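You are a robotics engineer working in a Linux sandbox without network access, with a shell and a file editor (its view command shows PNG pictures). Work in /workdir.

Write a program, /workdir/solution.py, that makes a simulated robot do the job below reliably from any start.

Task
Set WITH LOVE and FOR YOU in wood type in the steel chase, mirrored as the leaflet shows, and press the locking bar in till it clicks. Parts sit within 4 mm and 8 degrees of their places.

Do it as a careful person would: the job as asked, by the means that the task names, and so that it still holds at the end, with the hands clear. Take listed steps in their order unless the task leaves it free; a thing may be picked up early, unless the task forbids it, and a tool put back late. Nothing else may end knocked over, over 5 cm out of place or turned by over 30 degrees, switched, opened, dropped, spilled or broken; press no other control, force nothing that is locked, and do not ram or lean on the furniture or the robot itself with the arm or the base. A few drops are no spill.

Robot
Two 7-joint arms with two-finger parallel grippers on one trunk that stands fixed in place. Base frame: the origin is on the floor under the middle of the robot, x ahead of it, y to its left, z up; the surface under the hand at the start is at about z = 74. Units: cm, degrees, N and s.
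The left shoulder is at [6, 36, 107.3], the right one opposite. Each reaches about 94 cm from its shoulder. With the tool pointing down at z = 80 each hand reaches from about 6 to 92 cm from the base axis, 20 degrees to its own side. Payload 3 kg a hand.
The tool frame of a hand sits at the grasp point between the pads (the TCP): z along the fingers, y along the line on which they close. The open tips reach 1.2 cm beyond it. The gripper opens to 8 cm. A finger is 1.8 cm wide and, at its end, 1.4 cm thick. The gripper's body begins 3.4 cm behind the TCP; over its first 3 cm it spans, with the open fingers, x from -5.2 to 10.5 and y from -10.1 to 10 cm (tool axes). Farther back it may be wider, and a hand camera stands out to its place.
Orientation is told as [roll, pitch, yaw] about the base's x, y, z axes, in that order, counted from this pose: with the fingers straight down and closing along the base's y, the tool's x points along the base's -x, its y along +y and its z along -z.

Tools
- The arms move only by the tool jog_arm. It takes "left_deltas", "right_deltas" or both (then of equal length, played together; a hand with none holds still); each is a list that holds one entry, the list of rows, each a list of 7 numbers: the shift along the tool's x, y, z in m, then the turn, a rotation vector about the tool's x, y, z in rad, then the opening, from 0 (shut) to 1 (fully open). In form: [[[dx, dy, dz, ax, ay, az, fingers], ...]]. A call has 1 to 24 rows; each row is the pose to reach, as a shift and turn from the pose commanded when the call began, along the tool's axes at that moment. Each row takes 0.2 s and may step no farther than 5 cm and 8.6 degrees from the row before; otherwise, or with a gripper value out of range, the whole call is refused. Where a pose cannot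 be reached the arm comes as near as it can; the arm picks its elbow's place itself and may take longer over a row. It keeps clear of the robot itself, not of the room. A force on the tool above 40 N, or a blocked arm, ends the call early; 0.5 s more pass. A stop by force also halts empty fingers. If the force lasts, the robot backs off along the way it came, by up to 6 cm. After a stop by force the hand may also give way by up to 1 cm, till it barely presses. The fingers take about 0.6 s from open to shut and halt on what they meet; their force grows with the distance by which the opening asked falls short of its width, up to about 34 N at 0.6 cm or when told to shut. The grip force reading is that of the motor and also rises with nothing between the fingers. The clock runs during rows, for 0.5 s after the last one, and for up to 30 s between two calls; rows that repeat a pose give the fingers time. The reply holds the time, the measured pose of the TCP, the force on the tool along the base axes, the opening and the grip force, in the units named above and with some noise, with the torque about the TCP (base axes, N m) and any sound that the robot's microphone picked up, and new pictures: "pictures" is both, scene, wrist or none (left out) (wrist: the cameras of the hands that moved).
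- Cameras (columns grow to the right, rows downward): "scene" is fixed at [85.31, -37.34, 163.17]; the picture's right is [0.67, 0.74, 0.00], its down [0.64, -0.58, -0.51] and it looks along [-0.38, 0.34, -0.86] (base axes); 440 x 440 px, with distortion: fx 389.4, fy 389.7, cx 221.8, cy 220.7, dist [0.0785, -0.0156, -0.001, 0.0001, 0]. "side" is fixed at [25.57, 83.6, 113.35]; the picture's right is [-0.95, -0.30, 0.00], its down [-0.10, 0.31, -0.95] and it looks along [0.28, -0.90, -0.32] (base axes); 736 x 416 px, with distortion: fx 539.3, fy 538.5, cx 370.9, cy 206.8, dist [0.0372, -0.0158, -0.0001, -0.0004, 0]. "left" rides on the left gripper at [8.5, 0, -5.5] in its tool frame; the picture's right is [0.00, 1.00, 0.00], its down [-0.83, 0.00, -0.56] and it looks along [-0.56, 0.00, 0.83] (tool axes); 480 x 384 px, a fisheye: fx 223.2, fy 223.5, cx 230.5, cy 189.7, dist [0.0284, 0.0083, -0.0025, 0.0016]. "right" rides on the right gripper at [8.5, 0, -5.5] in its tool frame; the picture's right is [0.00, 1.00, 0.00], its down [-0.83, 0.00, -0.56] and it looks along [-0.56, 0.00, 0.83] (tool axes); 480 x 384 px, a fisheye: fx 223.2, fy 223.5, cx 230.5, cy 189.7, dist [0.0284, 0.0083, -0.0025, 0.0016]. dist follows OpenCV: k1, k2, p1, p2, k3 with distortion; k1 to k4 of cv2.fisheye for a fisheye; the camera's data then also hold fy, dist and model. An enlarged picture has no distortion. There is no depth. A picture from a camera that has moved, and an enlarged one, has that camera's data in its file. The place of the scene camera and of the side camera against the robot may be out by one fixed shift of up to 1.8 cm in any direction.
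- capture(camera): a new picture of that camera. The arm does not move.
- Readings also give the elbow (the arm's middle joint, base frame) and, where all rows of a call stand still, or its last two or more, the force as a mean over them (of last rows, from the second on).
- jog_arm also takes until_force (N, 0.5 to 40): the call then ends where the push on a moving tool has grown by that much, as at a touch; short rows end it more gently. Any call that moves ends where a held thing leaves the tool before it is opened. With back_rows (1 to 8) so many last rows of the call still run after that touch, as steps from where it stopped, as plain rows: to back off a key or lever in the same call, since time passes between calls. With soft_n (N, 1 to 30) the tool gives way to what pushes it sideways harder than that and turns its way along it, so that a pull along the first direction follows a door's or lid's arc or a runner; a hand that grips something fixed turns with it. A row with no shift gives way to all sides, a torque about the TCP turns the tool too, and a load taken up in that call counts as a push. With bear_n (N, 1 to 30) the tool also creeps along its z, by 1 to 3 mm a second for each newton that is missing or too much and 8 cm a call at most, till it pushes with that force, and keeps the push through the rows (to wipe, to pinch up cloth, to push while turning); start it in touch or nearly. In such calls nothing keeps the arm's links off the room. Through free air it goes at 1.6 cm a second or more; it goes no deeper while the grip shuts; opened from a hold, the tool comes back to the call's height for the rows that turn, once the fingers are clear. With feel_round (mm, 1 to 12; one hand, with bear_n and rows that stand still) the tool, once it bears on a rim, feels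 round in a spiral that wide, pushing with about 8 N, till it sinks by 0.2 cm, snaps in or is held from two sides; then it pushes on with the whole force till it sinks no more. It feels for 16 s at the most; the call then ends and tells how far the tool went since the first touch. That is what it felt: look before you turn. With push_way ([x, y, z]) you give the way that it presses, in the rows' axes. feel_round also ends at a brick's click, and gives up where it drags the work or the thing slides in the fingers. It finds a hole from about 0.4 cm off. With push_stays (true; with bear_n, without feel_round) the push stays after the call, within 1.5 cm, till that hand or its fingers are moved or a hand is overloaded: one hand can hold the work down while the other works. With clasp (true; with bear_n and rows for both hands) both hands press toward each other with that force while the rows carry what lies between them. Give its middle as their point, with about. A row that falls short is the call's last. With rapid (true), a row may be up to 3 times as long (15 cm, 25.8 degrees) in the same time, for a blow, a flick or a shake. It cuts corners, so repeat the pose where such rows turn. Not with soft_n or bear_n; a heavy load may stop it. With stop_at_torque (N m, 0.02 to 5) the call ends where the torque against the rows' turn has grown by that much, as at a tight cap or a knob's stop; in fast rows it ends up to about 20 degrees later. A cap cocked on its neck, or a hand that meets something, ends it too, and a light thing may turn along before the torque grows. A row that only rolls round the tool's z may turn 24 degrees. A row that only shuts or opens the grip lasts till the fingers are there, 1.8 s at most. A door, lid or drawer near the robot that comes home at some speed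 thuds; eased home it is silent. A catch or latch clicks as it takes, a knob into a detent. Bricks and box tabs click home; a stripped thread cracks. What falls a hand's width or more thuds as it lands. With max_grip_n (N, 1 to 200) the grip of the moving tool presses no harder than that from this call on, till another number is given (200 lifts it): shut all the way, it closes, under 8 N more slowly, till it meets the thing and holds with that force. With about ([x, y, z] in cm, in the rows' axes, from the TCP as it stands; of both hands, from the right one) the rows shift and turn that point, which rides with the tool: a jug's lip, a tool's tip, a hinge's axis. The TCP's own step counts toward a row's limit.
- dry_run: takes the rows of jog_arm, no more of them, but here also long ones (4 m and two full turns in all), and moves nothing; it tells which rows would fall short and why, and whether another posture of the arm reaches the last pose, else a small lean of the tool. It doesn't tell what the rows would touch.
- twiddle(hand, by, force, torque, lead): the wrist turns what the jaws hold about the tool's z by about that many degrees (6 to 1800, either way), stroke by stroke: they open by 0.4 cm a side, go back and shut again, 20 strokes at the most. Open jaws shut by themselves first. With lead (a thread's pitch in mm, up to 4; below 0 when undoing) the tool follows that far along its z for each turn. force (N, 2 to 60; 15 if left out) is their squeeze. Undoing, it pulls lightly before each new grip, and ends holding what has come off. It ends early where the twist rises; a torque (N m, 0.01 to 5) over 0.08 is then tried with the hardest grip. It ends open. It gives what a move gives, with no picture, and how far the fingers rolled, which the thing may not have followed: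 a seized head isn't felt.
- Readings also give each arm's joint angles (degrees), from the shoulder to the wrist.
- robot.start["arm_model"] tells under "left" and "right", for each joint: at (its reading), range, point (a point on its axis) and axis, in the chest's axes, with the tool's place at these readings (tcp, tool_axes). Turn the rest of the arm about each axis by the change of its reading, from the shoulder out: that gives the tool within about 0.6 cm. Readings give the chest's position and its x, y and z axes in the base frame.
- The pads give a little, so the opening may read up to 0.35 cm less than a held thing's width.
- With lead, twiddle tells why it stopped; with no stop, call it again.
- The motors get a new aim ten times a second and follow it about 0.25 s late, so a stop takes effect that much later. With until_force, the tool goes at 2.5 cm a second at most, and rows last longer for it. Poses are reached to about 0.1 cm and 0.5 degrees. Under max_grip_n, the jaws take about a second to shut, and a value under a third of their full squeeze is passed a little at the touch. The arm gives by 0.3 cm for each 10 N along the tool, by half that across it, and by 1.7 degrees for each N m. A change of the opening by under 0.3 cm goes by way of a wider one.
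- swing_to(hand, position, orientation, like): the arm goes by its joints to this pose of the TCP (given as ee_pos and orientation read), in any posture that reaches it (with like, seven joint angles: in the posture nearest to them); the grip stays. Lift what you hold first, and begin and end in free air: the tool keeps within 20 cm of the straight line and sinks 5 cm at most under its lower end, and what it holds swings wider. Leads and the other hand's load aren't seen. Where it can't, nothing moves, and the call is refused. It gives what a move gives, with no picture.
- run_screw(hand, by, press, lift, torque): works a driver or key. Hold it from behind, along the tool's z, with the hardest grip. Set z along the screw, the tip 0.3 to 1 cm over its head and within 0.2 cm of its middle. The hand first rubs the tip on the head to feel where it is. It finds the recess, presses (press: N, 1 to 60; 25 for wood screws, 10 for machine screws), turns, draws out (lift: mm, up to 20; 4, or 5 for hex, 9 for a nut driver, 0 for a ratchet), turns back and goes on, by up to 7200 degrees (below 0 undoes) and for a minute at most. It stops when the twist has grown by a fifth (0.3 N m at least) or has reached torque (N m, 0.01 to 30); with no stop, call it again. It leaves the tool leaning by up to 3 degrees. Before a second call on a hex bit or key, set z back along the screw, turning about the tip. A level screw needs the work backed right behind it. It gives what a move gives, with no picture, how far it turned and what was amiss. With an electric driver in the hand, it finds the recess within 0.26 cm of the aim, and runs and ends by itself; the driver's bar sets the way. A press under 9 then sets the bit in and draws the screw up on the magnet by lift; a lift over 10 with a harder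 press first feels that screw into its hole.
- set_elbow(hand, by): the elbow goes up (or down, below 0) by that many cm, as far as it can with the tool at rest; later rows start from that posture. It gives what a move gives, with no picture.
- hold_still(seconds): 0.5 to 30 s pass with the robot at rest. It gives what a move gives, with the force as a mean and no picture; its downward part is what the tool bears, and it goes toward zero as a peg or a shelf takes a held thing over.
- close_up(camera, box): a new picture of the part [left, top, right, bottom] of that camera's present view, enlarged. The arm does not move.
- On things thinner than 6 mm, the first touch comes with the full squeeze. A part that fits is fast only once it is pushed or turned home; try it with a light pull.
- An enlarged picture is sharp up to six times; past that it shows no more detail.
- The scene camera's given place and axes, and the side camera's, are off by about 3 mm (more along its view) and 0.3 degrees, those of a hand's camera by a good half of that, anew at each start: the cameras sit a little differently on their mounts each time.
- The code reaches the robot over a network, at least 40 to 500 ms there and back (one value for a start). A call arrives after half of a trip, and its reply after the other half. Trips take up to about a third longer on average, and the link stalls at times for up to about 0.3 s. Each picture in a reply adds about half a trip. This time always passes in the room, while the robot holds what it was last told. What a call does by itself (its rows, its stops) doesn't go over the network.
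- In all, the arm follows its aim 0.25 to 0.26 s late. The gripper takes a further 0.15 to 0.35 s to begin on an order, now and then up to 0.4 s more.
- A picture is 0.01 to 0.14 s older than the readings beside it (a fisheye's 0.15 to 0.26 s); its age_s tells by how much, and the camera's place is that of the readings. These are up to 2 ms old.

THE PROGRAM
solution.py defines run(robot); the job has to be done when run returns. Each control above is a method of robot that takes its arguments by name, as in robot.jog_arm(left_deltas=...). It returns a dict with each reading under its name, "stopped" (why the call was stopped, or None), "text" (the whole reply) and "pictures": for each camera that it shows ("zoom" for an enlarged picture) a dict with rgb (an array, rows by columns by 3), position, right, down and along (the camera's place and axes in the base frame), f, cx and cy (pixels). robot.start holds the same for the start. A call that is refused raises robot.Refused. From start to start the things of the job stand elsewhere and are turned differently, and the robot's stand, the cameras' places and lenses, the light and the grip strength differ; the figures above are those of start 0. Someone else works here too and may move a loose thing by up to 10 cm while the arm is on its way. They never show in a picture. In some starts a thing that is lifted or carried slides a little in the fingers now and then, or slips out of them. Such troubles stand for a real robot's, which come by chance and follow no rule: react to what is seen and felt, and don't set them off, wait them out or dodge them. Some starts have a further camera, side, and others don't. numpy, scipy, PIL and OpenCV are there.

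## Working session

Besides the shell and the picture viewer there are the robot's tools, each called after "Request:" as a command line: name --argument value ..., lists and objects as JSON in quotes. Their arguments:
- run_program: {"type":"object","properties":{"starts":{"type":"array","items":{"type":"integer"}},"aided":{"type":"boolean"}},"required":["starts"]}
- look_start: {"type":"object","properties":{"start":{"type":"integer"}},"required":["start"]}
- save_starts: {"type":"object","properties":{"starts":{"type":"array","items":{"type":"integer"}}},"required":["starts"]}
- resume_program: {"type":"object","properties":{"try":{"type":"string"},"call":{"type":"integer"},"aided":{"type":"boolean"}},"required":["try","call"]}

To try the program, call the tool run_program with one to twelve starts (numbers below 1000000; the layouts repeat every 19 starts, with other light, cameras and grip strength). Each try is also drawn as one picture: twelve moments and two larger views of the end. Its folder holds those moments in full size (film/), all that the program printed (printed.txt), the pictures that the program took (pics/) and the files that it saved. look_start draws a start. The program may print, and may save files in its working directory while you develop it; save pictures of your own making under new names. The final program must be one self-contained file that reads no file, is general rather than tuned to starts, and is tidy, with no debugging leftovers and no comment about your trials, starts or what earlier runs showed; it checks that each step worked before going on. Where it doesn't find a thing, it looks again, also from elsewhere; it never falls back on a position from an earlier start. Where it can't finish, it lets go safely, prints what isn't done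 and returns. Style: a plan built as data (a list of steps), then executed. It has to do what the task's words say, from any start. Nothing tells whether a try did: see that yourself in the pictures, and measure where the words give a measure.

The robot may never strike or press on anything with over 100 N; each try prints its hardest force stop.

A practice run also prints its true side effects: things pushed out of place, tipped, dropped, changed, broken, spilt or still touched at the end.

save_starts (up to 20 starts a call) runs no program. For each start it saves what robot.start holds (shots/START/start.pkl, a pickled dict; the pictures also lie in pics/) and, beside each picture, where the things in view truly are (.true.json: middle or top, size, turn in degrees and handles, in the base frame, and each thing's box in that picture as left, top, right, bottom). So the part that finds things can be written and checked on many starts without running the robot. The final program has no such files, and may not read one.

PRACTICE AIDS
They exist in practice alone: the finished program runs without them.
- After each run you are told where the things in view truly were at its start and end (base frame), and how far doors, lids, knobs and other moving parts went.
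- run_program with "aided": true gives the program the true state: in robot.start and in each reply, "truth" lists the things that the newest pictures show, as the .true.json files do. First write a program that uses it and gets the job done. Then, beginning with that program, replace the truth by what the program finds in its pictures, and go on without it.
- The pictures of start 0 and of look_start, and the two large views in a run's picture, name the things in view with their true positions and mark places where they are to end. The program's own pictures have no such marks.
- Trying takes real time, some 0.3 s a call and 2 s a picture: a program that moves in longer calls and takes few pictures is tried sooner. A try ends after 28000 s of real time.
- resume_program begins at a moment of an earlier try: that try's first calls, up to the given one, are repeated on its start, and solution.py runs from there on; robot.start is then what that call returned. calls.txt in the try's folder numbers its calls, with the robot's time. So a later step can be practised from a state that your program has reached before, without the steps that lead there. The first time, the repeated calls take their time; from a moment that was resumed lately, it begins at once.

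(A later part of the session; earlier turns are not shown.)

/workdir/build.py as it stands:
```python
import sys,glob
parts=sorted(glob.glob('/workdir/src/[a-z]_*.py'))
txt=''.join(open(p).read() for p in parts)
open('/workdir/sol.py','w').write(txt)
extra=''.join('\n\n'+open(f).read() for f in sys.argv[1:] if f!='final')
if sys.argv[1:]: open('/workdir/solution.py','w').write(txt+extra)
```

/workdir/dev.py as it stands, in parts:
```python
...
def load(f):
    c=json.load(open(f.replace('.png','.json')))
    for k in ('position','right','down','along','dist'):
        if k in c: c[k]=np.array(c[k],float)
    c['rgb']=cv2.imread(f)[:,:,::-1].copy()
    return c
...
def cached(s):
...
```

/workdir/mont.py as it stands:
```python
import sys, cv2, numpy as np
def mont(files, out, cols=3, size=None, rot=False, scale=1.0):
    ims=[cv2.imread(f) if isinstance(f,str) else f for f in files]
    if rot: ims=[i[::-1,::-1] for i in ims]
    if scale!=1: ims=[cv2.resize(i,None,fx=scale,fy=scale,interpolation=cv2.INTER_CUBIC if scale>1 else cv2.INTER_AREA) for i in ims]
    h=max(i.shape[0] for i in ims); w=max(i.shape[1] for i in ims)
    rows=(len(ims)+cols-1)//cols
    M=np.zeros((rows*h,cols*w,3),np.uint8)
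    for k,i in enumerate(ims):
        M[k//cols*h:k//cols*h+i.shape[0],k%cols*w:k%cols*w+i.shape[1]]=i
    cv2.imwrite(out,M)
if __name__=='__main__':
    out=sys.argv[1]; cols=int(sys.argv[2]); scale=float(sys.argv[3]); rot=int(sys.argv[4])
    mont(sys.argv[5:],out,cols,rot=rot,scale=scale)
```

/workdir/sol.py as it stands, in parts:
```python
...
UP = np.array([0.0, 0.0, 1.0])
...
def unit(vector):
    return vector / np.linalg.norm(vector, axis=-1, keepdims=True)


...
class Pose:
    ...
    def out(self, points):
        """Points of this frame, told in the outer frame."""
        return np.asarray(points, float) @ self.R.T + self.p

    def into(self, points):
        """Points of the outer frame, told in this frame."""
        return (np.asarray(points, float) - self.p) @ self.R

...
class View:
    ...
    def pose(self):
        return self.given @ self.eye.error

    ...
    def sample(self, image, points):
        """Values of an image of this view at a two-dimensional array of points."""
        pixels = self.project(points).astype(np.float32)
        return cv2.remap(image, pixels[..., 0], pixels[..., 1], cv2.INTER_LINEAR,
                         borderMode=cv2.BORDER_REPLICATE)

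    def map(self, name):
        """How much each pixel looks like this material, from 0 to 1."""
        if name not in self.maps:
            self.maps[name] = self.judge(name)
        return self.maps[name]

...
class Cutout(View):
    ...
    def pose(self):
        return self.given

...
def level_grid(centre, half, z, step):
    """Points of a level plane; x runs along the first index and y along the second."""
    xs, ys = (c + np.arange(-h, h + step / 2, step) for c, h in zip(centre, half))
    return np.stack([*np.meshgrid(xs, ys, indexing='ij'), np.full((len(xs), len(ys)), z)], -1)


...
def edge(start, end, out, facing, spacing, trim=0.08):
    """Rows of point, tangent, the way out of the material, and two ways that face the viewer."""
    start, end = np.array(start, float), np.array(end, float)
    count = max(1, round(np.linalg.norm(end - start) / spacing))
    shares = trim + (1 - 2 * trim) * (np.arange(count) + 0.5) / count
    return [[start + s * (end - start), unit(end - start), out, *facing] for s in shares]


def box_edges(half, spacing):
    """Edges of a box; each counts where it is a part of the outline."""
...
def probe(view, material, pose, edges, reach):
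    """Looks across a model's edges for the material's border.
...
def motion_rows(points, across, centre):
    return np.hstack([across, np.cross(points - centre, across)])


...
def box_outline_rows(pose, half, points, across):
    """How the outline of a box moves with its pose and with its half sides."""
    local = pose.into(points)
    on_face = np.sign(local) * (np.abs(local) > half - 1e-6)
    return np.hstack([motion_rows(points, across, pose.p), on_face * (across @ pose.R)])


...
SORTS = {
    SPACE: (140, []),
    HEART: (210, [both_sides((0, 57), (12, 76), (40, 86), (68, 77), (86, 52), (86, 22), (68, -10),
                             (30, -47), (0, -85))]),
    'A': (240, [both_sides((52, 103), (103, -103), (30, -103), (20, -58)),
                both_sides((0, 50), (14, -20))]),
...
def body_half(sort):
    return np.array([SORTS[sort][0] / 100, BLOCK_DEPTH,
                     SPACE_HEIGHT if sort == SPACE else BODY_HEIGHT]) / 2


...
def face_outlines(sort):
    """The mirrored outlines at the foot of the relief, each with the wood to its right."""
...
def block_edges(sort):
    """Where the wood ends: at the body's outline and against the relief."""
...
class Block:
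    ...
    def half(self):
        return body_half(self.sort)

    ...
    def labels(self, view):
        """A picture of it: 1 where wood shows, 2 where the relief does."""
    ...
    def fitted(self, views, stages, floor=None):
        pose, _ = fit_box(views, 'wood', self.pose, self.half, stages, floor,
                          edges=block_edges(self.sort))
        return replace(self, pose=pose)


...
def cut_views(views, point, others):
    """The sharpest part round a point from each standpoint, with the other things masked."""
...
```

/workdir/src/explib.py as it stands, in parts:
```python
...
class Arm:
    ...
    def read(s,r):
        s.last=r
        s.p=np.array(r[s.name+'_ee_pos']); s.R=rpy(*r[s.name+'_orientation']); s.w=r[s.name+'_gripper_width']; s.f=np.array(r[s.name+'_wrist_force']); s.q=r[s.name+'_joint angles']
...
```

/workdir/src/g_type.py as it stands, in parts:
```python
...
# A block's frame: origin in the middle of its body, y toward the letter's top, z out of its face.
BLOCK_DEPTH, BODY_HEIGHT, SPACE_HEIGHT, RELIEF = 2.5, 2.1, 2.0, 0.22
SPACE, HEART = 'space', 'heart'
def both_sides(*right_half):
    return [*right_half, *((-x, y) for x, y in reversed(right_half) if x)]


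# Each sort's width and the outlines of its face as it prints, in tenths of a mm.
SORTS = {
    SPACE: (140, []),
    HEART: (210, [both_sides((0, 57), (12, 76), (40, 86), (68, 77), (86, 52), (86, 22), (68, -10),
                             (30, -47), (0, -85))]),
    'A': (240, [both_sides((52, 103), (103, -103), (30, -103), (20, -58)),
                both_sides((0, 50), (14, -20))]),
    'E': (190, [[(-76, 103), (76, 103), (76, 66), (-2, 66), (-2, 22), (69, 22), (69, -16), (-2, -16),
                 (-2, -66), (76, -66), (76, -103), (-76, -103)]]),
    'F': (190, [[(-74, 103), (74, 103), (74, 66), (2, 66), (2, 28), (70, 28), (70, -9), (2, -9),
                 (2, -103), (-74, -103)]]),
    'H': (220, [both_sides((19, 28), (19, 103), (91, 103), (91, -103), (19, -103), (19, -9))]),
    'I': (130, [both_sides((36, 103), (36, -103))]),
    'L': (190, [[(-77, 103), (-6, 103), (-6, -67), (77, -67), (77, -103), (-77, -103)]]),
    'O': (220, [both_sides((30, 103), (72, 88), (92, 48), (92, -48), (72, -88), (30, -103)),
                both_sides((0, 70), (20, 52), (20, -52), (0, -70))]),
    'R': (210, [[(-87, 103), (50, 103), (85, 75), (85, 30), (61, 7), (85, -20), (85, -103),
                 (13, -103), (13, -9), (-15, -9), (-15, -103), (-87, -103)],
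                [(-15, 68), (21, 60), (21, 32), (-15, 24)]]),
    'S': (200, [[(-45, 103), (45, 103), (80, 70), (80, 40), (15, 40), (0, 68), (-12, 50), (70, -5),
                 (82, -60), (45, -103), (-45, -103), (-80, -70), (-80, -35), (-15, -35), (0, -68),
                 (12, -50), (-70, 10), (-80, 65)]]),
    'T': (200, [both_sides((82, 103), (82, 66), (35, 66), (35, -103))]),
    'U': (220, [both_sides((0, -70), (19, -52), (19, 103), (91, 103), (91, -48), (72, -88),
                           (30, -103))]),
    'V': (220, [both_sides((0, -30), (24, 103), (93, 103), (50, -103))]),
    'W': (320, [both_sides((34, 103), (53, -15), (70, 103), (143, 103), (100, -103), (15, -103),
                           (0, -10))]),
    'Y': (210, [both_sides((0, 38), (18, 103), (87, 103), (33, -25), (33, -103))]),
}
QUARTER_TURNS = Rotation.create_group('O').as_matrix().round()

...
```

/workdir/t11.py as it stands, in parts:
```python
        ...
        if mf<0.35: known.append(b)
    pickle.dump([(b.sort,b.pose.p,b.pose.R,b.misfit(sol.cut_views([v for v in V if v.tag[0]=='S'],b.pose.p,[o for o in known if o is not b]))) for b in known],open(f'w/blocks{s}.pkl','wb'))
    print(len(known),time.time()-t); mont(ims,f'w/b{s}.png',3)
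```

```bash
cd /workdir; cat > t12.py <<'E'
from dev import *
import sol,pickle
from sol import UP
np.set_printoptions(precision=3,suppress=True,linewidth=200)
D=[]
for s in range(10):
    V,ch,E=cached(s); B=[(sol.Block(n,sol.Pose(p,R)),mf) for n,p,R,mf in pickle.load(open(f'w/blocks{s}.pkl','rb'))]
    for b,mf in B:
        if mf<0.13 and b.pose.R[2,2]>0.99:
            vs=[v for v in sol.cut_views([v for v in V if v.tag[0]=='S'],b.pose.p,[o for o,_ in B if o is not b]) if v.sharpness>20]
            for v in vs: v.map('wood'); v.map('face'); v.rgb=v.rgb
            if len(vs)>=3: D.append([b,vs])
print(len(D))
def clear():
    for f in (sol.body_half,sol.face_outlines,sol.block_edges): f.cache_clear()
for it in range(4):
    acc={}; glob_=[]
    for d in D:
        b=d[0]=d[0].fitted(d[1],[(.15,0),(.1,0)]); loops=sol.face_outlines(b.sort); nv=sum(map(len,loops)); 
        rows=[];gaps=[]
        for v in d[1]:
            P,A,g=sol.probe(v,'wood',b.pose,sol.box_edges(b.half,0.3),0.12); r=sol.box_outline_rows(b.pose,b.half,P,A)
            rows.append(np.hstack([r,np.zeros((len(g),1+2*nv))])); gaps.append(g); k0=0
            for loop in loops:
                for i in range(len(loop)):
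                    j=(i+1)%len(loop); a,e=loop[i],loop[j]; inw=np.cross(UP,sol.unit(e-a))
                    ed=np.array(sol.edge(a,e,inw,(UP,-inw),.15,.15)+sol.edge(a+UP*sol.RELIEF,e+UP*sol.RELIEF,inw,(UP,inw),.15,.15))
                    P,A,g=sol.probe(v,'wood',b.pose,ed,0.2 if it<2 else .12)
                    L=b.pose.into(P); Al=A@b.pose.R; t=(L-a)[:,:2]@(e-a)[:2]/np.sum((e-a)**2)
                    r=np.zeros((len(g),10+2*nv)); r[:,:6]=sol.motion_rows(P,A,b.pose.p); r[:,8]=Al[:,2]; r[:,9]=Al[:,2]*(L[:,2]>a[2]+.01)
                    r[:,10+2*(k0+i):12+2*(k0+i)]=Al[:,:2]*(1-t)[:,None]; r[:,10+2*(k0+j):12+2*(k0+j)]=Al[:,:2]*t[:,None]
                    rows.append(r); gaps.append(g)
                k0+=len(loop)
        r=np.vstack(rows); g=np.concatenate(gaps); w=1/(1+(g/(.1 if it<2 else .04))**2)
        H=r.T@(r*w[:,None]); y=r.T@(g*w); K=H[6:,:6]@np.linalg.inv(H[:6,:6])
        a=acc.setdefault(b.sort,[0,0,0]); a[0]+=H[6:,6:]-K@H[:6,6:]; a[1]+=y[6:]-K@y[:6]; a[2]+=1
    for n,(H,y,c) in sorted(acc.items()):
        st=np.linalg.solve(H+np.eye(len(y))*1.0,y)
        if n!='space': glob_.append(st[:4])
        if it==3: print(n,c,'size',2*(sol.body_half(n)+st[:3]),'relief',round(sol.RELIEF+st[3],3),[[tuple(int(round(v)) for v in p) for p in l] for l in sol.SORTS[n][1]])
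        H2=H[4:,4:]; 
        if len(H2):
            dv=np.linalg.solve(H2+np.eye(len(H2))*2.0,y[4:]).reshape(-1,2); k=0; new=[]
            for loop in sol.face_outlines(n):
                new.append([(-100*(p[0]+q[0]),100*(p[1]+q[1])) for p,q in zip(loop,dv[k:k+len(loop)])]); k+=len(loop)
            sol.SORTS[n]=(sol.SORTS[n][0],new)
    m=np.median(glob_,0); sol.BODY_HEIGHT+=2*m[2]; sol.RELIEF+=m[3]; clear(); print(it,sol.BODY_HEIGHT,sol.RELIEF,m)
ims=[]
for n in sorted(acc):
    b,v=max(((b,v) for b,vs in D if b.sort==n for v in vs),key=lambda p:sol.unit(p[1].pose.p-p[0].pose.p)[2]*p[1].usable[50:150,50:150].mean())
    g=sol.level_grid((0,0),(1.7,1.4),b.half[2]+sol.RELIEF,1/70); im=np.ascontiguousarray(v.sample(v.rgb,b.pose.out(g)).swapaxes(0,1)[::-1,:,::-1])
    for l in sol.face_outlines(n): cv2.polylines(im,[np.round(np.c_[(l[:,0]+1.7)*70,(1.4-l[:,1])*70]).astype(np.int32)],True,(0,255,0))
    ims.append(im)
mont(ims,'w/m.png',8)
E
OMP_NUM_THREADS=1 python3 t12.py
```

```text
132
0 2.115084191154381 0.16417949978654758 [-0.011  0.004  0.008 -0.056]
1 2.1185018740069212 0.16101156645971396 [-0.011  0.004  0.002 -0.003]
2 2.118535774666168 0.16135775034621938 [-0.008  0.003  0.     0.   ]
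A 10 size [2.384 2.506 2.116] relief 0.147 [[(66, 103), (101, -101), (36, -102), (19, -68), (-24, -70), (-28, -101), (-101, -103), (-65, 102)], [(-23, -40), (27, -39), (1, 74)]]
E 6 size [1.885 2.509 2.119] relief 0.163 [[(-75, 105), (71, 104), (71, 67), (-5, 69), (-5, 21), (68, 22), (68, -12), (-4, -11), (-5, -65), (76, -64), (75, -100), (-75, -99)]]
F 8 size [1.885 2.506 2.119] relief 0.154 [[(-76, 102), (75, 103), (75, 66), (-2, 68), (0, 27), (72, 28), (71, -9), (0, -7), (1, -102), (-75, -102)]]
H 6 size [2.181 2.512 2.127] relief 0.161 [[(17, 25), (18, 104), (91, 103), (90, -103), (17, -101), (19, -9), (-22, -6), (-21, -102), (-92, -102), (-92, 103), (-21, 103), (-23, 28)]]
I 6 size [1.276 2.509 2.113] relief 0.154 [[(36, 103), (36, -103), (-35, -103), (-35, 101)]]
L 9 size [1.883 2.511 2.11 ] relief 0.169 [[(-76, 103), (-4, 103), (-3, -71), (76, -70), (75, -102), (-77, -102)]]
O 21 size [2.184 2.505 2.118] relief 0.153 [[(31, 102), (78, 88), (92, 58), (92, -58), (78, -87), (30, -103), (-31, -103), (-78, -88), (-92, -59), (-92, 58), (-78, 87), (-31, 102)], [(-20, 59), (-20, -58), (0, -75), (20, -59), (20, 57), (0, 75)]]
R 3 size [2.079 2.506 2.127] relief 0.147 [[(-87, 102), (53, 103), (86, 79), (85, 30), (64, 7), (81, -17), (81, -101), (16, -103), (18, -7), (-17, -7), (-16, -103), (-87, -103)], [(-16, 22), (20, 27), (24, 65), (-16, 73)]]
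S 9 size [1.987 2.507 2.121] relief 0.161 [[(-49, 100), (42, 101), (79, 73), (76, 43), (24, 48), (-1, 77), (-27, 46), (73, -8), (86, -55), (53, -102), (-44, -101), (-81, -75), (-83, -30), (-25, -33), (-3, -85), (31, -39), (-74, 23), (-87, 67)]]
T 5 size [1.98  2.504 2.107] relief 0.175 [[(81, 104), (82, 68), (38, 67), (37, -101), (-35, -101), (-36, 67), (-82, 68), (-82, 104)]]
U 7 size [2.184 2.507 2.121] relief 0.163 [[(0, -74), (21, -57), (20, 103), (91, 103), (93, -54), (77, -90), (31, -101), (-31, -102), (-76, -91), (-93, -56), (-92, 104), (-20, 102), (-20, -57)]]
V 7 size [2.175 2.508 2.116] relief 0.159 [[(2, -48), (29, 104), (92, 104), (49, -103), (-50, -102), (-92, 104), (-28, 103)]]
W 7 size [3.181 2.503 2.125] relief 0.155 [[(30, 103), (55, -35), (77, 103), (141, 102), (104, -102), (22, -102), (1, 5), (-21, -102), (-105, -103), (-142, 103), (-78, 102), (-53, -35), (-30, 102)]]
Y 7 size [2.085 2.511 2.109] relief 0.173 [[(2, 27), (21, 103), (85, 103), (35, -28), (33, -102), (-29, -101), (-33, -31), (-88, 102), (-24, 104)]]
heart 19 size [2.079 2.5   2.128] relief 0.178 [[(0, 58), (14, 76), (39, 87), (71, 81), (89, 55), (88, 20), (71, -8), (28, -48), (0, -82), (-28, -48), (-71, -8), (-88, 20), (-89, 55), (-71, 80), (-39, 86), (-13, 76)]]
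space 2 size [1.387 2.494 1.986] relief 0.161 []
3 2.118510090233642 0.16070664501948906 [-0.008  0.003 -0.    -0.001]
```

View /workdir/w/m.png

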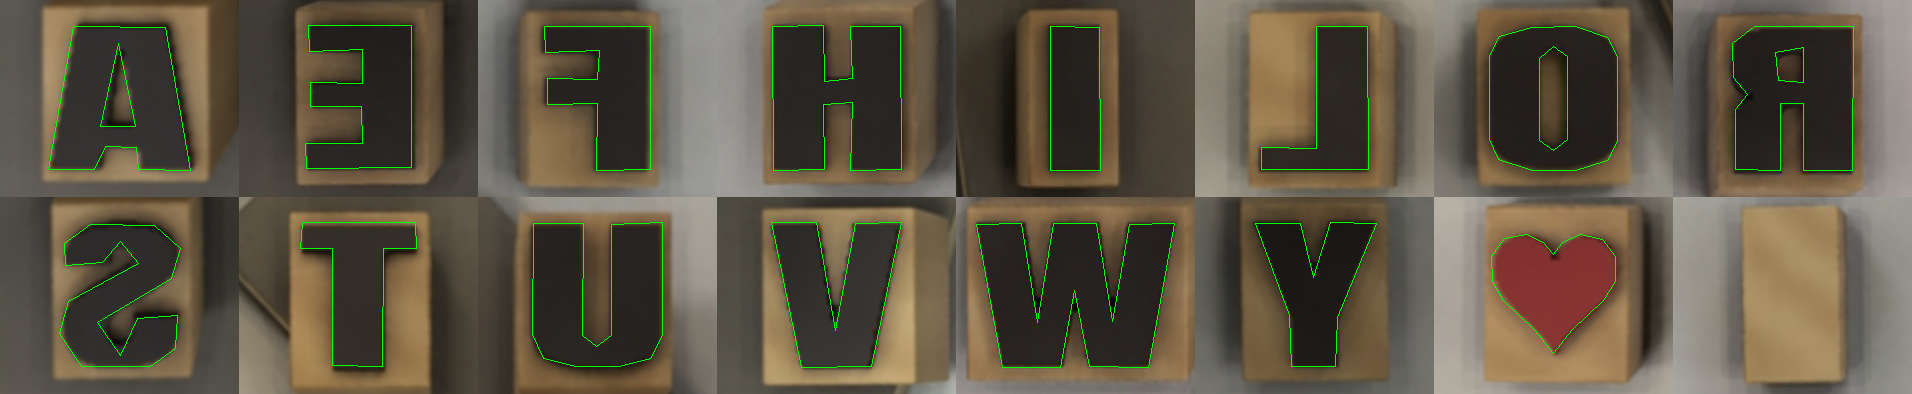

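```bash
cd /workdir; python3 - <<'E'
s=open('src/g_type.py').read()
a=s.index("SORTS = {"); b=s.index("QUARTER_TURNS")
s=s[:a]+'''SORTS = {
    SPACE: (139, []),
    HEART: (209, [both_sides((0, 58), (14, 76), (39, 86), (71, 80), (89, 55), (88, 20), (71, -8),
                             (28, -48), (0, -82))]),
    'A': (239, [both_sides((66, 103), (101, -103), (32, -103), (22, -69)),
                both_sides((0, 70), (24, -40))]),
    'E': (189, [[(-75, 103), (71, 103), (71, 67), (-4, 67), (-4, 21), (68, 21), (68, -13),
                 (-4, -13), (-4, -67), (75, -67), (75, -103), (-75, -103)]]),
    'F': (189, [[(-75, 103), (75, 103), (75, 67), (0, 67), (0, 27), (71, 27), (71, -8), (0, -8),
                 (0, -103), (-75, -103)]]),
    'H': (219, [both_sides((20, 27), (20, 103), (91, 103), (91, -103), (20, -103), (20, -8))]),
    'I': (129, [both_sides((36, 103), (36, -103))]),
    'L': (189, [[(-76, 103), (-4, 103), (-4, -70), (76, -70), (76, -103), (-76, -103)]]),
    'O': (219, [both_sides((31, 103), (78, 88), (92, 58), (92, -58), (78, -88), (31, -103)),
                both_sides((0, 75), (20, 58), (20, -58), (0, -75))]),
    'R': (209, [[(-87, 103), (53, 103), (86, 79), (85, 30), (64, 7), (81, -17), (81, -103),
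                 (17, -103), (17, -7), (-16, -7), (-16, -103), (-87, -103)],
                [(-16, 72), (22, 66), (22, 27), (-16, 22)]]),
    'S': (199, [[(-49, 101), (42, 101), (79, 73), (76, 43), (22, 46), (0, 75), (-24, 46), (73, -8),
                 (86, -55), (53, -102), (-44, -102), (-81, -75), (-83, -30), (-23, -33), (-2, -80),
                 (27, -41), (-74, 23), (-87, 67)]]),
    'T': (199, [both_sides((82, 103), (82, 67), (36, 67), (36, -103))]),
    'U': (219, [both_sides((0, -74), (20, -57), (20, 103), (92, 103), (92, -55), (77, -90),
                           (31, -102))]),
    'V': (219, [both_sides((0, -45), (28, 103), (92, 103), (50, -103))]),
    'W': (319, [both_sides((30, 103), (54, -33), (77, 103), (141, 103), (104, -103), (21, -103),
                           (0, 3))]),
    'Y': (209, [both_sides((0, 28), (22, 103), (87, 103), (34, -29), (32, -103))]),
}
'''+s[b:]
s=s.replace("2.5, 2.1, 2.0, 0.22","2.5, 2.12, 2.0, 0.18")
open('src/g_type.py','w').write(s)
E
python3 build.py; export OMP_NUM_THREADS=1 OPENBLAS_NUM_THREADS=1; (python3 t11.py 1 3 5 7 9 > w/o1.txt &) ; python3 t11.py 0 2 4 6 8 > w/o0.txt; sleep 8; python3 - <<'E'
import re
for f in ('w/o0.txt','w/o1.txt'):
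    for l in open(f):
        m=re.match(r'(\S+) n(\d) (\S+) +mf(\S+) \[.*\] (\d+) (\S+) (\S+):',l)
        if not m:
            if '[14.' in l or '[13.' in l: print('--',l[:2])
            continue
        t=re.search(r"\('(\w+)', (\d+)",l)
        wrong=t and t[1].lower()!=m[3].lower()
        if float(m[1])>0.25 and (wrong or float(m[4])>0.12 or (float(m[7])<0.3 and m[3]!='S')): print('WRONG' if wrong else '',l.strip())
E
```

```text
-- 0 
WRONG 0.96 n2 L     mf0.13 [75.59  1.07 74.67] 88 80 0.11:F 0.11:E | ('i', 90, 73.0)
 0.96 n3 Y     mf0.03 [76.71 12.21 75.02] 179 -171 0.0:Y 0.0:R |
WRONG 0.68 n3 I     mf0.31 [75.67 -1.96 75.35] 88 -1 0.02:I 0.02:I | ('space', 0, 177.0)
WRONG 0.40 n3 I     mf0.35 [43.09 24.62 74.7 ] 14 131 0.24:F 0.48:E | ('r', 0, -40.0)
WRONG 0.35 n3 E     mf0.31 [43.16 24.69 74.98] 4 -37 0.2:F 0.2:F | ('r', 0, -40.0)
-- 2 
 0.95 n3 Y     mf0.03 [54.34 29.23 75.11] 90 -14 0.0:R 0.01:Y |
WRONG 0.93 n3 R     mf0.05 [40.26 28.75 75.11] 89 79 0.04:Y 0.05:R | ('o', 90, -22.0)
WRONG 0.83 n4 F     mf0.05 [ 32.52 -10.42  75.27] 89 -79 0.01:E 0.01:E | ('e', 90, 101.0)
WRONG 0.70 n3 I     mf0.06 [35.69 10.2  75.9 ] 180 -5 0.01:space 1.27:I | ('space', 0, -6.0)
WRONG 0.67 n3 I     mf0.04 [ 55.94 -35.13  75.88] 179 64 0.06:space 6.25:I | ('space', 0, -115.0)
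-- 4 
WRONG 0.94 n3 Y     mf0.03 [ 70.9  -23.16  75.19] 87 177 0.0:heart 0.01:heart | ('v', 90, 10.0)
WRONG 0.89 n3 I     mf0.04 [ 60.34 -33.94  75.92] 177 125 0.02:space 3.81:E | ('space', 0, -56.0)
WRONG 0.85 n3 space mf0.45 [70.27 -2.56 75.02] 136 62 0.64:space 0.89:space | ('e', 0, -67.0)
 0.78 n4 space mf0.06 [45.55 11.65 75.95] 1 100 0.17:I 3.97:F | ('space', 0, 100.0)
WRONG 0.69 n3 I     mf0.41 [70.24 -2.47 74.96] 33 75 0.22:I 0.24:space | ('e', 0, -67.0)
WRONG 0.58 n3 space mf0.40 [70.26 -2.31 74.9 ] 137 52 0.21:I 0.26:I | ('e', 0, -67.0)
WRONG 0.58 n3 space mf0.43 [70.25 -2.3  74.69] 11 114 0.31:space 0.33:space | ('e', 0, -67.0)
WRONG 0.55 n3 space mf0.36 [70.27 -2.31 74.73] 9 114 0.0:space 0.03:space | ('e', 0, -67.0)
WRONG 0.49 n3 I     mf0.41 [70.31 -2.4  74.88] 39 -104 0.07:I 0.1:space | ('e', 0, -67.0)
WRONG 0.43 n3 E     mf0.10 [39.35 10.67 75.61] 27 123 0.01:S 0.04:E | ('r', 23, -56.0)
WRONG 0.36 n2 I     mf0.23 [70.23 -2.26 74.65] 167 114 0.06:space 0.08:space | ('e', 0, -67.0)
-- 6 
WRONG 0.92 n3 R     mf0.03 [34.74 34.2  75.31] 90 4 0.03:R 0.03:heart | ('o', 90, -177.0)
WRONG 0.87 n3 I     mf0.04 [ 37.9  -28.15  75.86] 179 115 0.0:space 3.7:E | ('space', 0, 114.0)
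WRONG 0.69 n3 I     mf0.04 [ 49.54 -35.47  74.93] 179 177 0.08:space 6.48:I | ('space', 0, -4.0)
WRONG 0.50 n3 I     mf0.34 [27.84 21.26 74.7 ] 7 -171 0.81:I 0.85:space | ('y', 0, -2.0)
WRONG 0.29 n3 space mf0.47 [ 28.51 -20.01  74.74] 92 -161 0.01:heart 0.19:space | ('v', 0, 43.0)
-- 8 
WRONG 0.94 n3 heart mf0.04 [65.37 11.38 75.08] 91 -164 0.01:Y 0.02:Y | ('h', 90, -143.0)
 0.93 n3 O     mf0.04 [54.12 24.32 75.08] 89 82 0.05:R 0.05:R | ('o', 90, -66.0)
WRONG 0.92 n3 T     mf0.03 [33.23 20.15 75.09] 93 -1 0.02:T 0.04:S | ('r', 90, 92.0)
 0.76 n3 space mf0.08 [ 65.8  -22.11  75.01] 1 143 0.07:I 5.44:I | ('space', 0, 142.0)
 0.68 n3 E     mf0.17 [65.29 -0.04 75.05] 1 -83 0.28:F 0.29:F | ('e', 0, -83.0)
 0.37 n3 I     mf0.22 [ 32.65 -23.93  75.13] 6 -175 2.01:space 2.09:I | ('i', 0, -173.0)
-- 1 
WRONG 0.77 n3 I     mf0.08 [ 61.83 -34.75  74.9 ] 178 116 0.05:space 5.55:I | ('space', 0, -64.0)
WRONG 0.74 n3 I     mf0.06 [36.97 -0.81 75.89] 180 102 0.0:space 1.84:space | ('space', 0, 102.0)
WRONG 0.64 n3 space mf0.45 [59.68 -1.76 75.03] 102 -7 0.05:I 0.07:I | ('h', 0, -10.0)
WRONG 0.44 n3 space mf0.42 [59.65 -1.75 75.04] 101 -6 0.29:I 0.3:I | ('h', 0, -10.0)
WRONG 0.39 n3 space mf0.42 [59.68 -1.75 75.04] 99 173 0.32:I 0.36:I | ('h', 0, -10.0)
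WRONG 0.37 n3 space mf0.41 [59.66 -1.75 75.04] 100 -3 0.32:I 0.32:I | ('h', 0, -10.0)
 0.28 n3 H     mf0.15 [59.69 -1.66 75.01] 1 -10 0.22:R 0.23:R | ('h', 0, -10.0)
-- 3 
 0.79 n3 space mf0.05 [ 39.93 -16.35  75.86] 1 -165 0.02:I 6.0:I | ('space', 0, -165.0)
WRONG 0.75 n3 I     mf0.20 [59.87  0.84 74.98] 156 12 0.0:space 0.04:space | ('space', 0, -166.0)
WRONG 0.38 n3 space mf0.37 [27.73 13.42 74.43] 15 -167 0.14:F 0.21:F | ('o', 0, 6.0)
WRONG 0.31 n3 space mf0.37 [27.73 13.41 74.44] 165 13 0.12:F 0.22:F | ('o', 0, 6.0)
 0.30 n3 I     mf0.49 [37.42 37.98 75.09] 100 45 0.09:space 0.73:I |
WRONG 0.28 n3 F     mf0.28 [27.82 13.48 74.8 ] 7 -173 0.36:E 0.38:L | ('o', 0, 6.0)
-- 5 
 0.83 n3 O     mf0.12 [72.42 -1.57 75.97] 1 -104 0.12:U 0.31:U | ('o', 0, 76.0)
 0.77 n3 space mf0.05 [ 74.48 -35.67  75.07] 180 -10 0.1:I 3.8:F | ('space', 0, -10.0)
 0.76 n3 space mf0.04 [ 42.09 -17.22  75.05] 1 123 0.05:I 6.09:I | ('space', 0, -57.0)
 0.62 n3 H     mf0.10 [72.99  7.75 75.89] 1 -107 0.18:R 0.45:R | ('h', 0, -106.0)
 0.57 n3 Y     mf0.12 [43.28 21.04 74.94] 1 -61 0.11:T 0.12:T | ('y', 0, -61.0)
 0.52 n3 R     mf0.14 [68.81 37.84 74.99] 0 38 0.87:R 0.87:R | ('r', 0, 38.0)
-- 7 
WRONG 0.95 n3 E     mf0.09 [75.69 -6.97 74.82] 178 11 0.0:F 0.0:L | ('t', 90, -112.0)
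 0.95 n3 R     mf0.05 [76.26 19.53 75.21] 90 74 0.01:R 0.01:heart |
WRONG 0.95 n2 L     mf0.11 [76.02 -0.81 74.83] 159 -16 0.0:E 0.0:F | ('f', 90, -15.0)
 0.84 n3 space mf0.06 [ 71.16 -25.44  75.82] 2 146 0.07:I 6.13:I | ('space', 0, 145.0)
 0.81 n3 space mf0.06 [ 77.74 -30.56  74.89] 1 168 0.04:I 5.94:I | ('space', 0, -13.0)
WRONG 0.65 n3 T     mf0.14 [43.98 25.45 75.5 ] 24 123 0.67:Y 0.74:Y | ('y', 25, 120.0)
WRONG 0.46 n3 R     mf0.22 [43.83 15.98 75.3 ] 22 73 0.05:V 0.06:V | ('w', 16, 153.0)
 0.41 n3 F     mf0.27 [41.93  9.81 75.  ] 8 156 0.22:space 0.23:E |
-- 9 
 0.95 n3 L     mf0.06 [ 33.32 -27.41  74.98] 94 -10 0.12:E 0.15:E | ('l', 90, -110.0)
WRONG 0.91 n3 Y     mf0.03 [49.38 33.65 75.1 ] 90 -22 0.05:R 0.09:T | ('o', 90, -122.0)
WRONG 0.90 n3 I     mf0.05 [ 53.76 -26.4   75.93] 179 120 0.04:space 6.28:I | ('space', 0, 121.0)
WRONG 0.78 n3 F     mf0.04 [ 32.34 -21.81  75.27] 89 95 0.03:L 0.04:F | ('t', 90, 93.0)
 0.73 n3 space mf0.06 [ 45.46 -21.04  75.9 ] 1 99 0.01:I 3.85:E | ('space', 0, -81.0)
 0.65 n3 A     mf0.10 [ 52.9  -15.01  75.95] 1 -87 0.21:V 0.7:U |
WRONG 0.49 n3 space mf0.33 [36.41 20.24 75.61] 94 44 0.78:I 0.79:I | ('r', 0, -170.0)
 0.43 n3 I     mf0.31 [31.48 11.78 74.87] 2 77 0.45:I 0.46:I | ('i', 0, 79.0)
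```

```bash
cd /workdir; cat > t13.py <<'E'
from dev import *
import sol,pickle
np.set_printoptions(precision=3,suppress=True,linewidth=200)
ims=[]
for s in (0,5,7,9):
    V,ch,E=cached(s); B=[(sol.Block(n,sol.Pose(p,R)),mf) for n,p,R,mf in pickle.load(open(f'w/blocks{s}.pkl','rb'))]; sh=[];dz=[]
    for b,mf in B:
        vs=sol.cut_views([v for v in V if v.tag[0]=='S'],b.pose.p,[o for o,_ in B if o is not b])
        if mf<0.15 and b.pose.R[2,2]>0.99:
            dz.append((b.pose.p[1]-ch.p[1],min(b.pose.p[2]-b.half[2]-f for f in (74.0,74.9) if b.pose.p[2]-b.half[2]-f>-.4)))
            for v in vs:
                P,A,g=sol.probe(v,'wood',b.pose,sol.block_edges(b.sort),0.2)
                sh.append(np.linalg.lstsq(A@v.pose.R[:,:2],g,rcond=None)[0])
        if (s,b.sort) in ((5,'Y'),(7,'T'),(7,'R'),(5,'H')) and b.pose.R[2,2]>0.8 and mf>0.09:
            for v in vs[:3]:
                L=b.labels(v); m=(np.stack([v.map('face'),v.map('wood'),(L==1)*0.8],-1)*255).astype(np.uint8)
                ims+=[v.rgb[20:-20,20:-20,::-1],m[20:-20,20:-20]]
    print(s,np.std(sh,0),np.abs(sh).max(0),np.round(sorted(dz),2)[:,1])
mont(ims,'w/m.png',6,scale=1.5)
E
python3 t13.py
```

```text
0 [0.022 0.018] [0.08 0.05] [-0.02 -0.01  0.04  0.02  0.02  0.03  0.02 -0.02 -0.11 -0.02 -0.05 -0.02 -0.02 -0.01]
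5 [0.018 0.02 ] [0.075 0.052] [ 0.07  0.05  0.04  0.09  0.08  0.05  0.08  0.07  0.01 -0.07 -0.07 -0.09 -0.09 -0.12 -0.06 -0.07 -0.08 -0.07]
7 [0.019 0.01 ] [0.091 0.027] [-0.06 -0.11 -0.08 -0.01 -0.05 -0.04 -0.07 -0.03 -0.03 -0.02 -0.04 -0.05 -0.04 -0.05]
9 [0.018 0.024] [0.083 0.066] [ 0.01  0.05 -0.    0.01  0.04 -0.01  0.04  0.02  0.02  0.03 -0.03 -0.02 -0.03]
```

View /workdir/w/m.png

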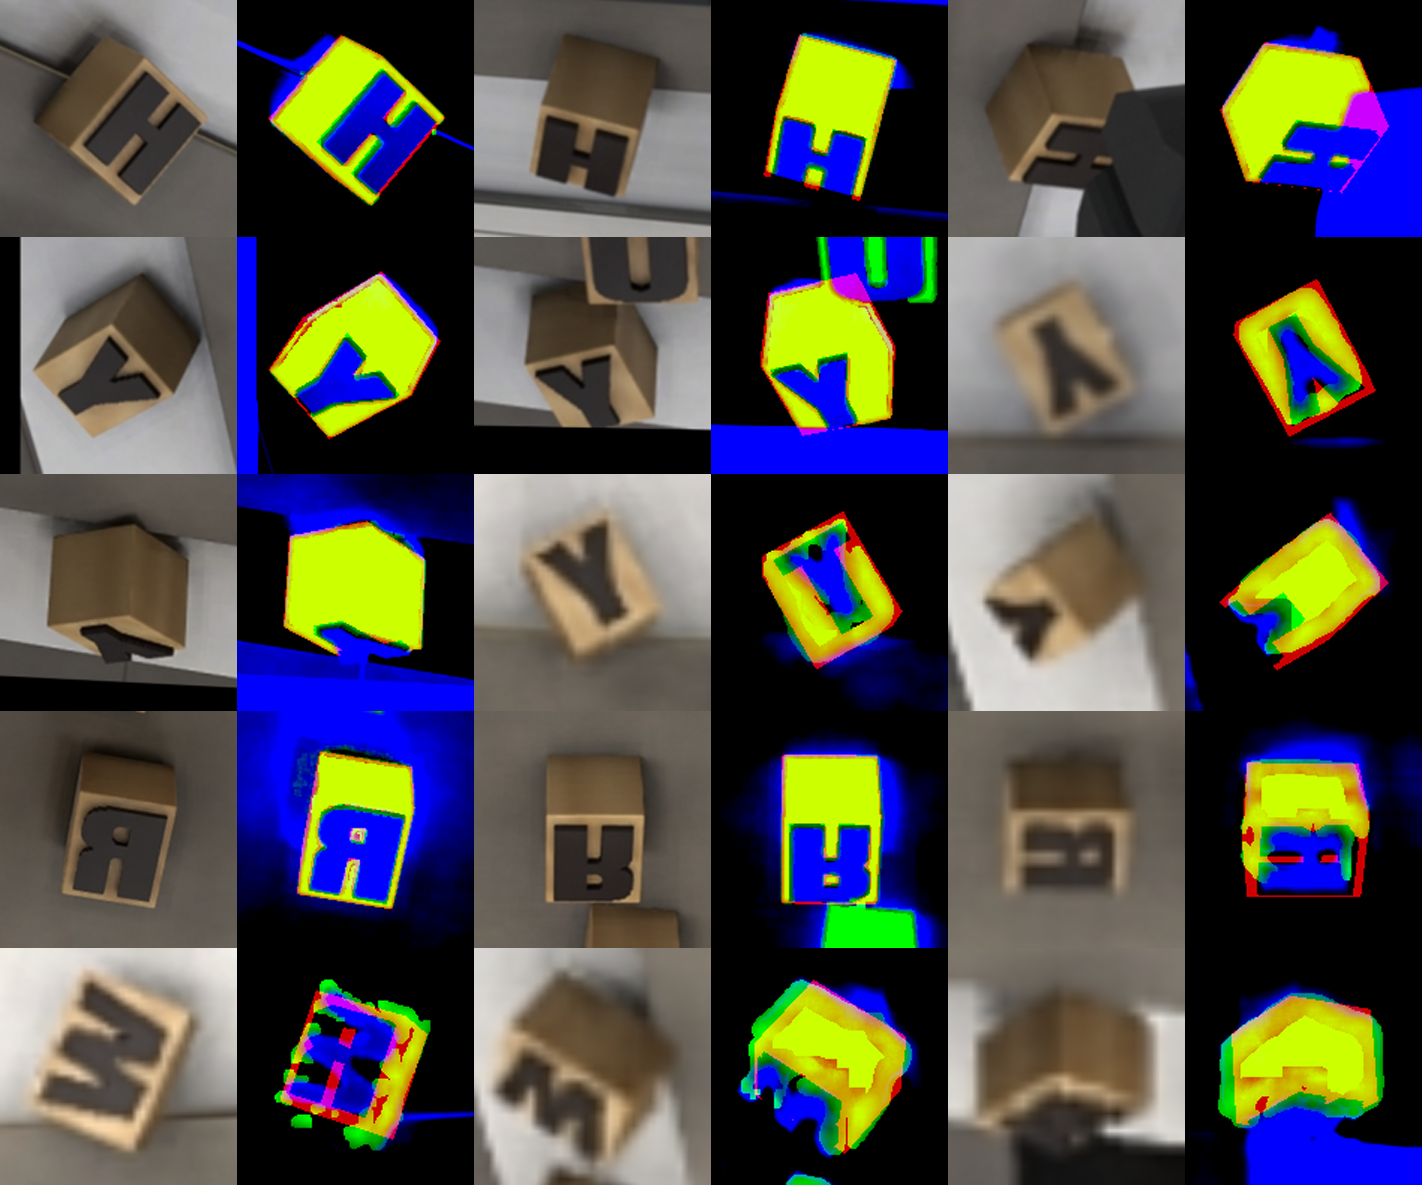

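```bash
cd /workdir
python3 - <<'E'
from dev import *
import sol
ims=[]
for s in (0,1,5):
    V,ch,E=cached(s)
    vs=[v for v in V if v.fisheye is None and v.tag[0]=='S' and v.map('green').mean()>0.01]
    vs.sort(key=lambda v:-(cv2.dilate(v.map('green'),np.ones((15,15)))*v.map('wood')).sum())
    for v in vs[:2]: ims+=[v.rgb[:,:,::-1],(np.stack([v.map('green'),v.map('wood'),v.map('brown')],-1)*255).astype(np.uint8)]
mont(ims,'w/m.png',4,scale=0.9)
E
```

```text
(no output)
```

View /workdir/w/m.png

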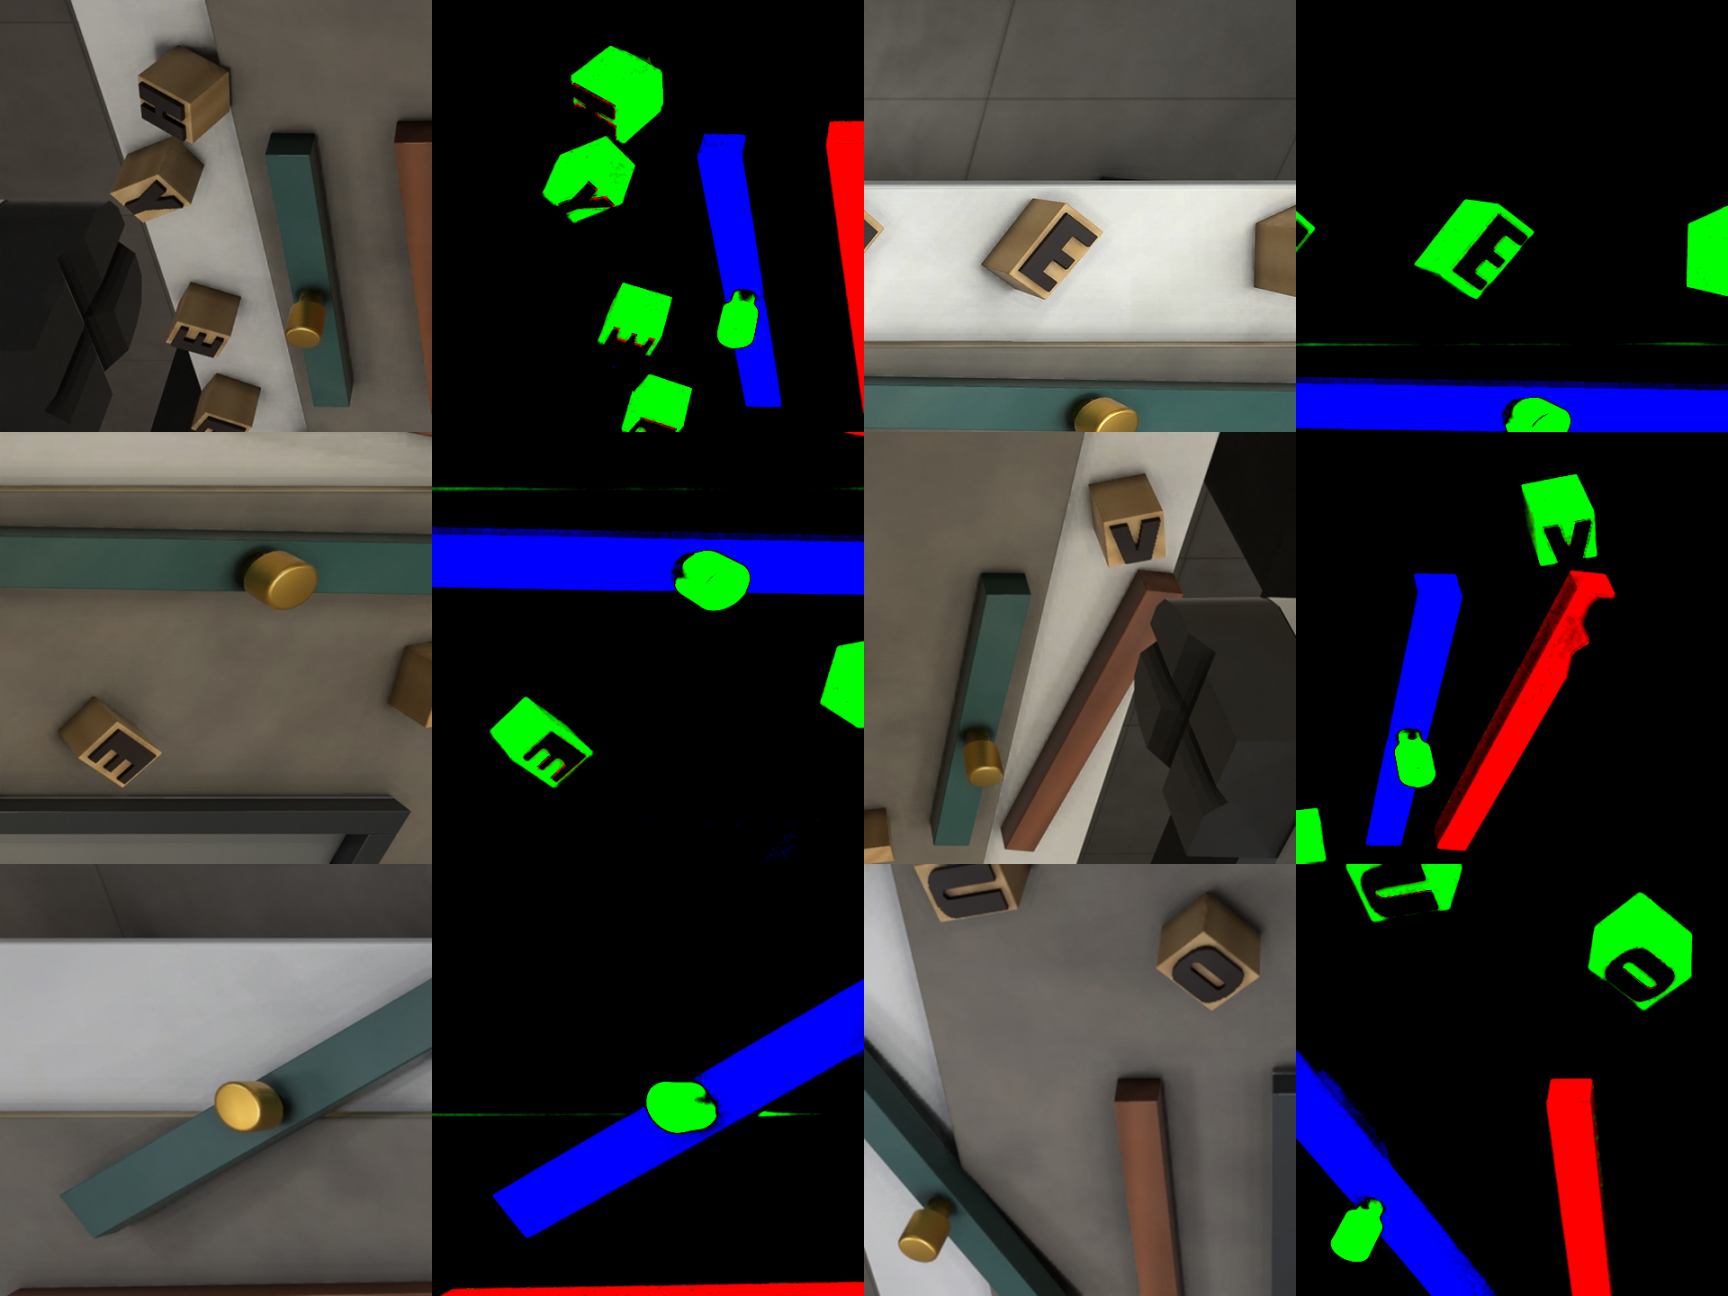

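```bash
cd /workdir; python3 - <<'E'
from dev import *
import sol
H=[np.zeros((260,260)) for _ in range(3)]
for s in range(10):
    V,ch,E=cached(s)
    for v in V:
        if v.fisheye is not None: continue
        sm=cv2.GaussianBlur(v.rgb.astype(np.float32),(0,0),0.7); L=(np.log(sm+6)-v.eye.tint)[::2,::2]
        r,y,d=L[...,0]-L[...,1],L[...,1]-L[...,2],-L.mean(2)
        for k,(a,b) in enumerate(((-9,-0.1),(-0.1,0.7),(0.7,9))):
            m=(d>a)&(d<=b); H[k]+=np.histogram2d(y[m],r[m],260,[(-.4,.9),(-.7,.9)])[0]
ims=[]
for h in H:
    im=cv2.applyColorMap((np.log1p(h)/np.log(3e4)*255).clip(0,255).astype(np.uint8)[::-1],cv2.COLORMAP_TURBO); im=cv2.resize(im,(640,520),interpolation=0)
    for t in np.arange(-.6,.9,.2): cv2.line(im,(int((t+.7)*400),0),(int((t+.7)*400),520),(255,255,255) if abs(t)<.01 else (90,90,90))
    for t in np.arange(-.2,.9,.2): cv2.line(im,(0,int((.9-t)*400)),(640,int((.9-t)*400)),(255,255,255) if abs(t)<.01 else (90,90,90))
    ims.append(im)
mont(ims,'w/m.png',3)
E
```

```text
(no output)
```

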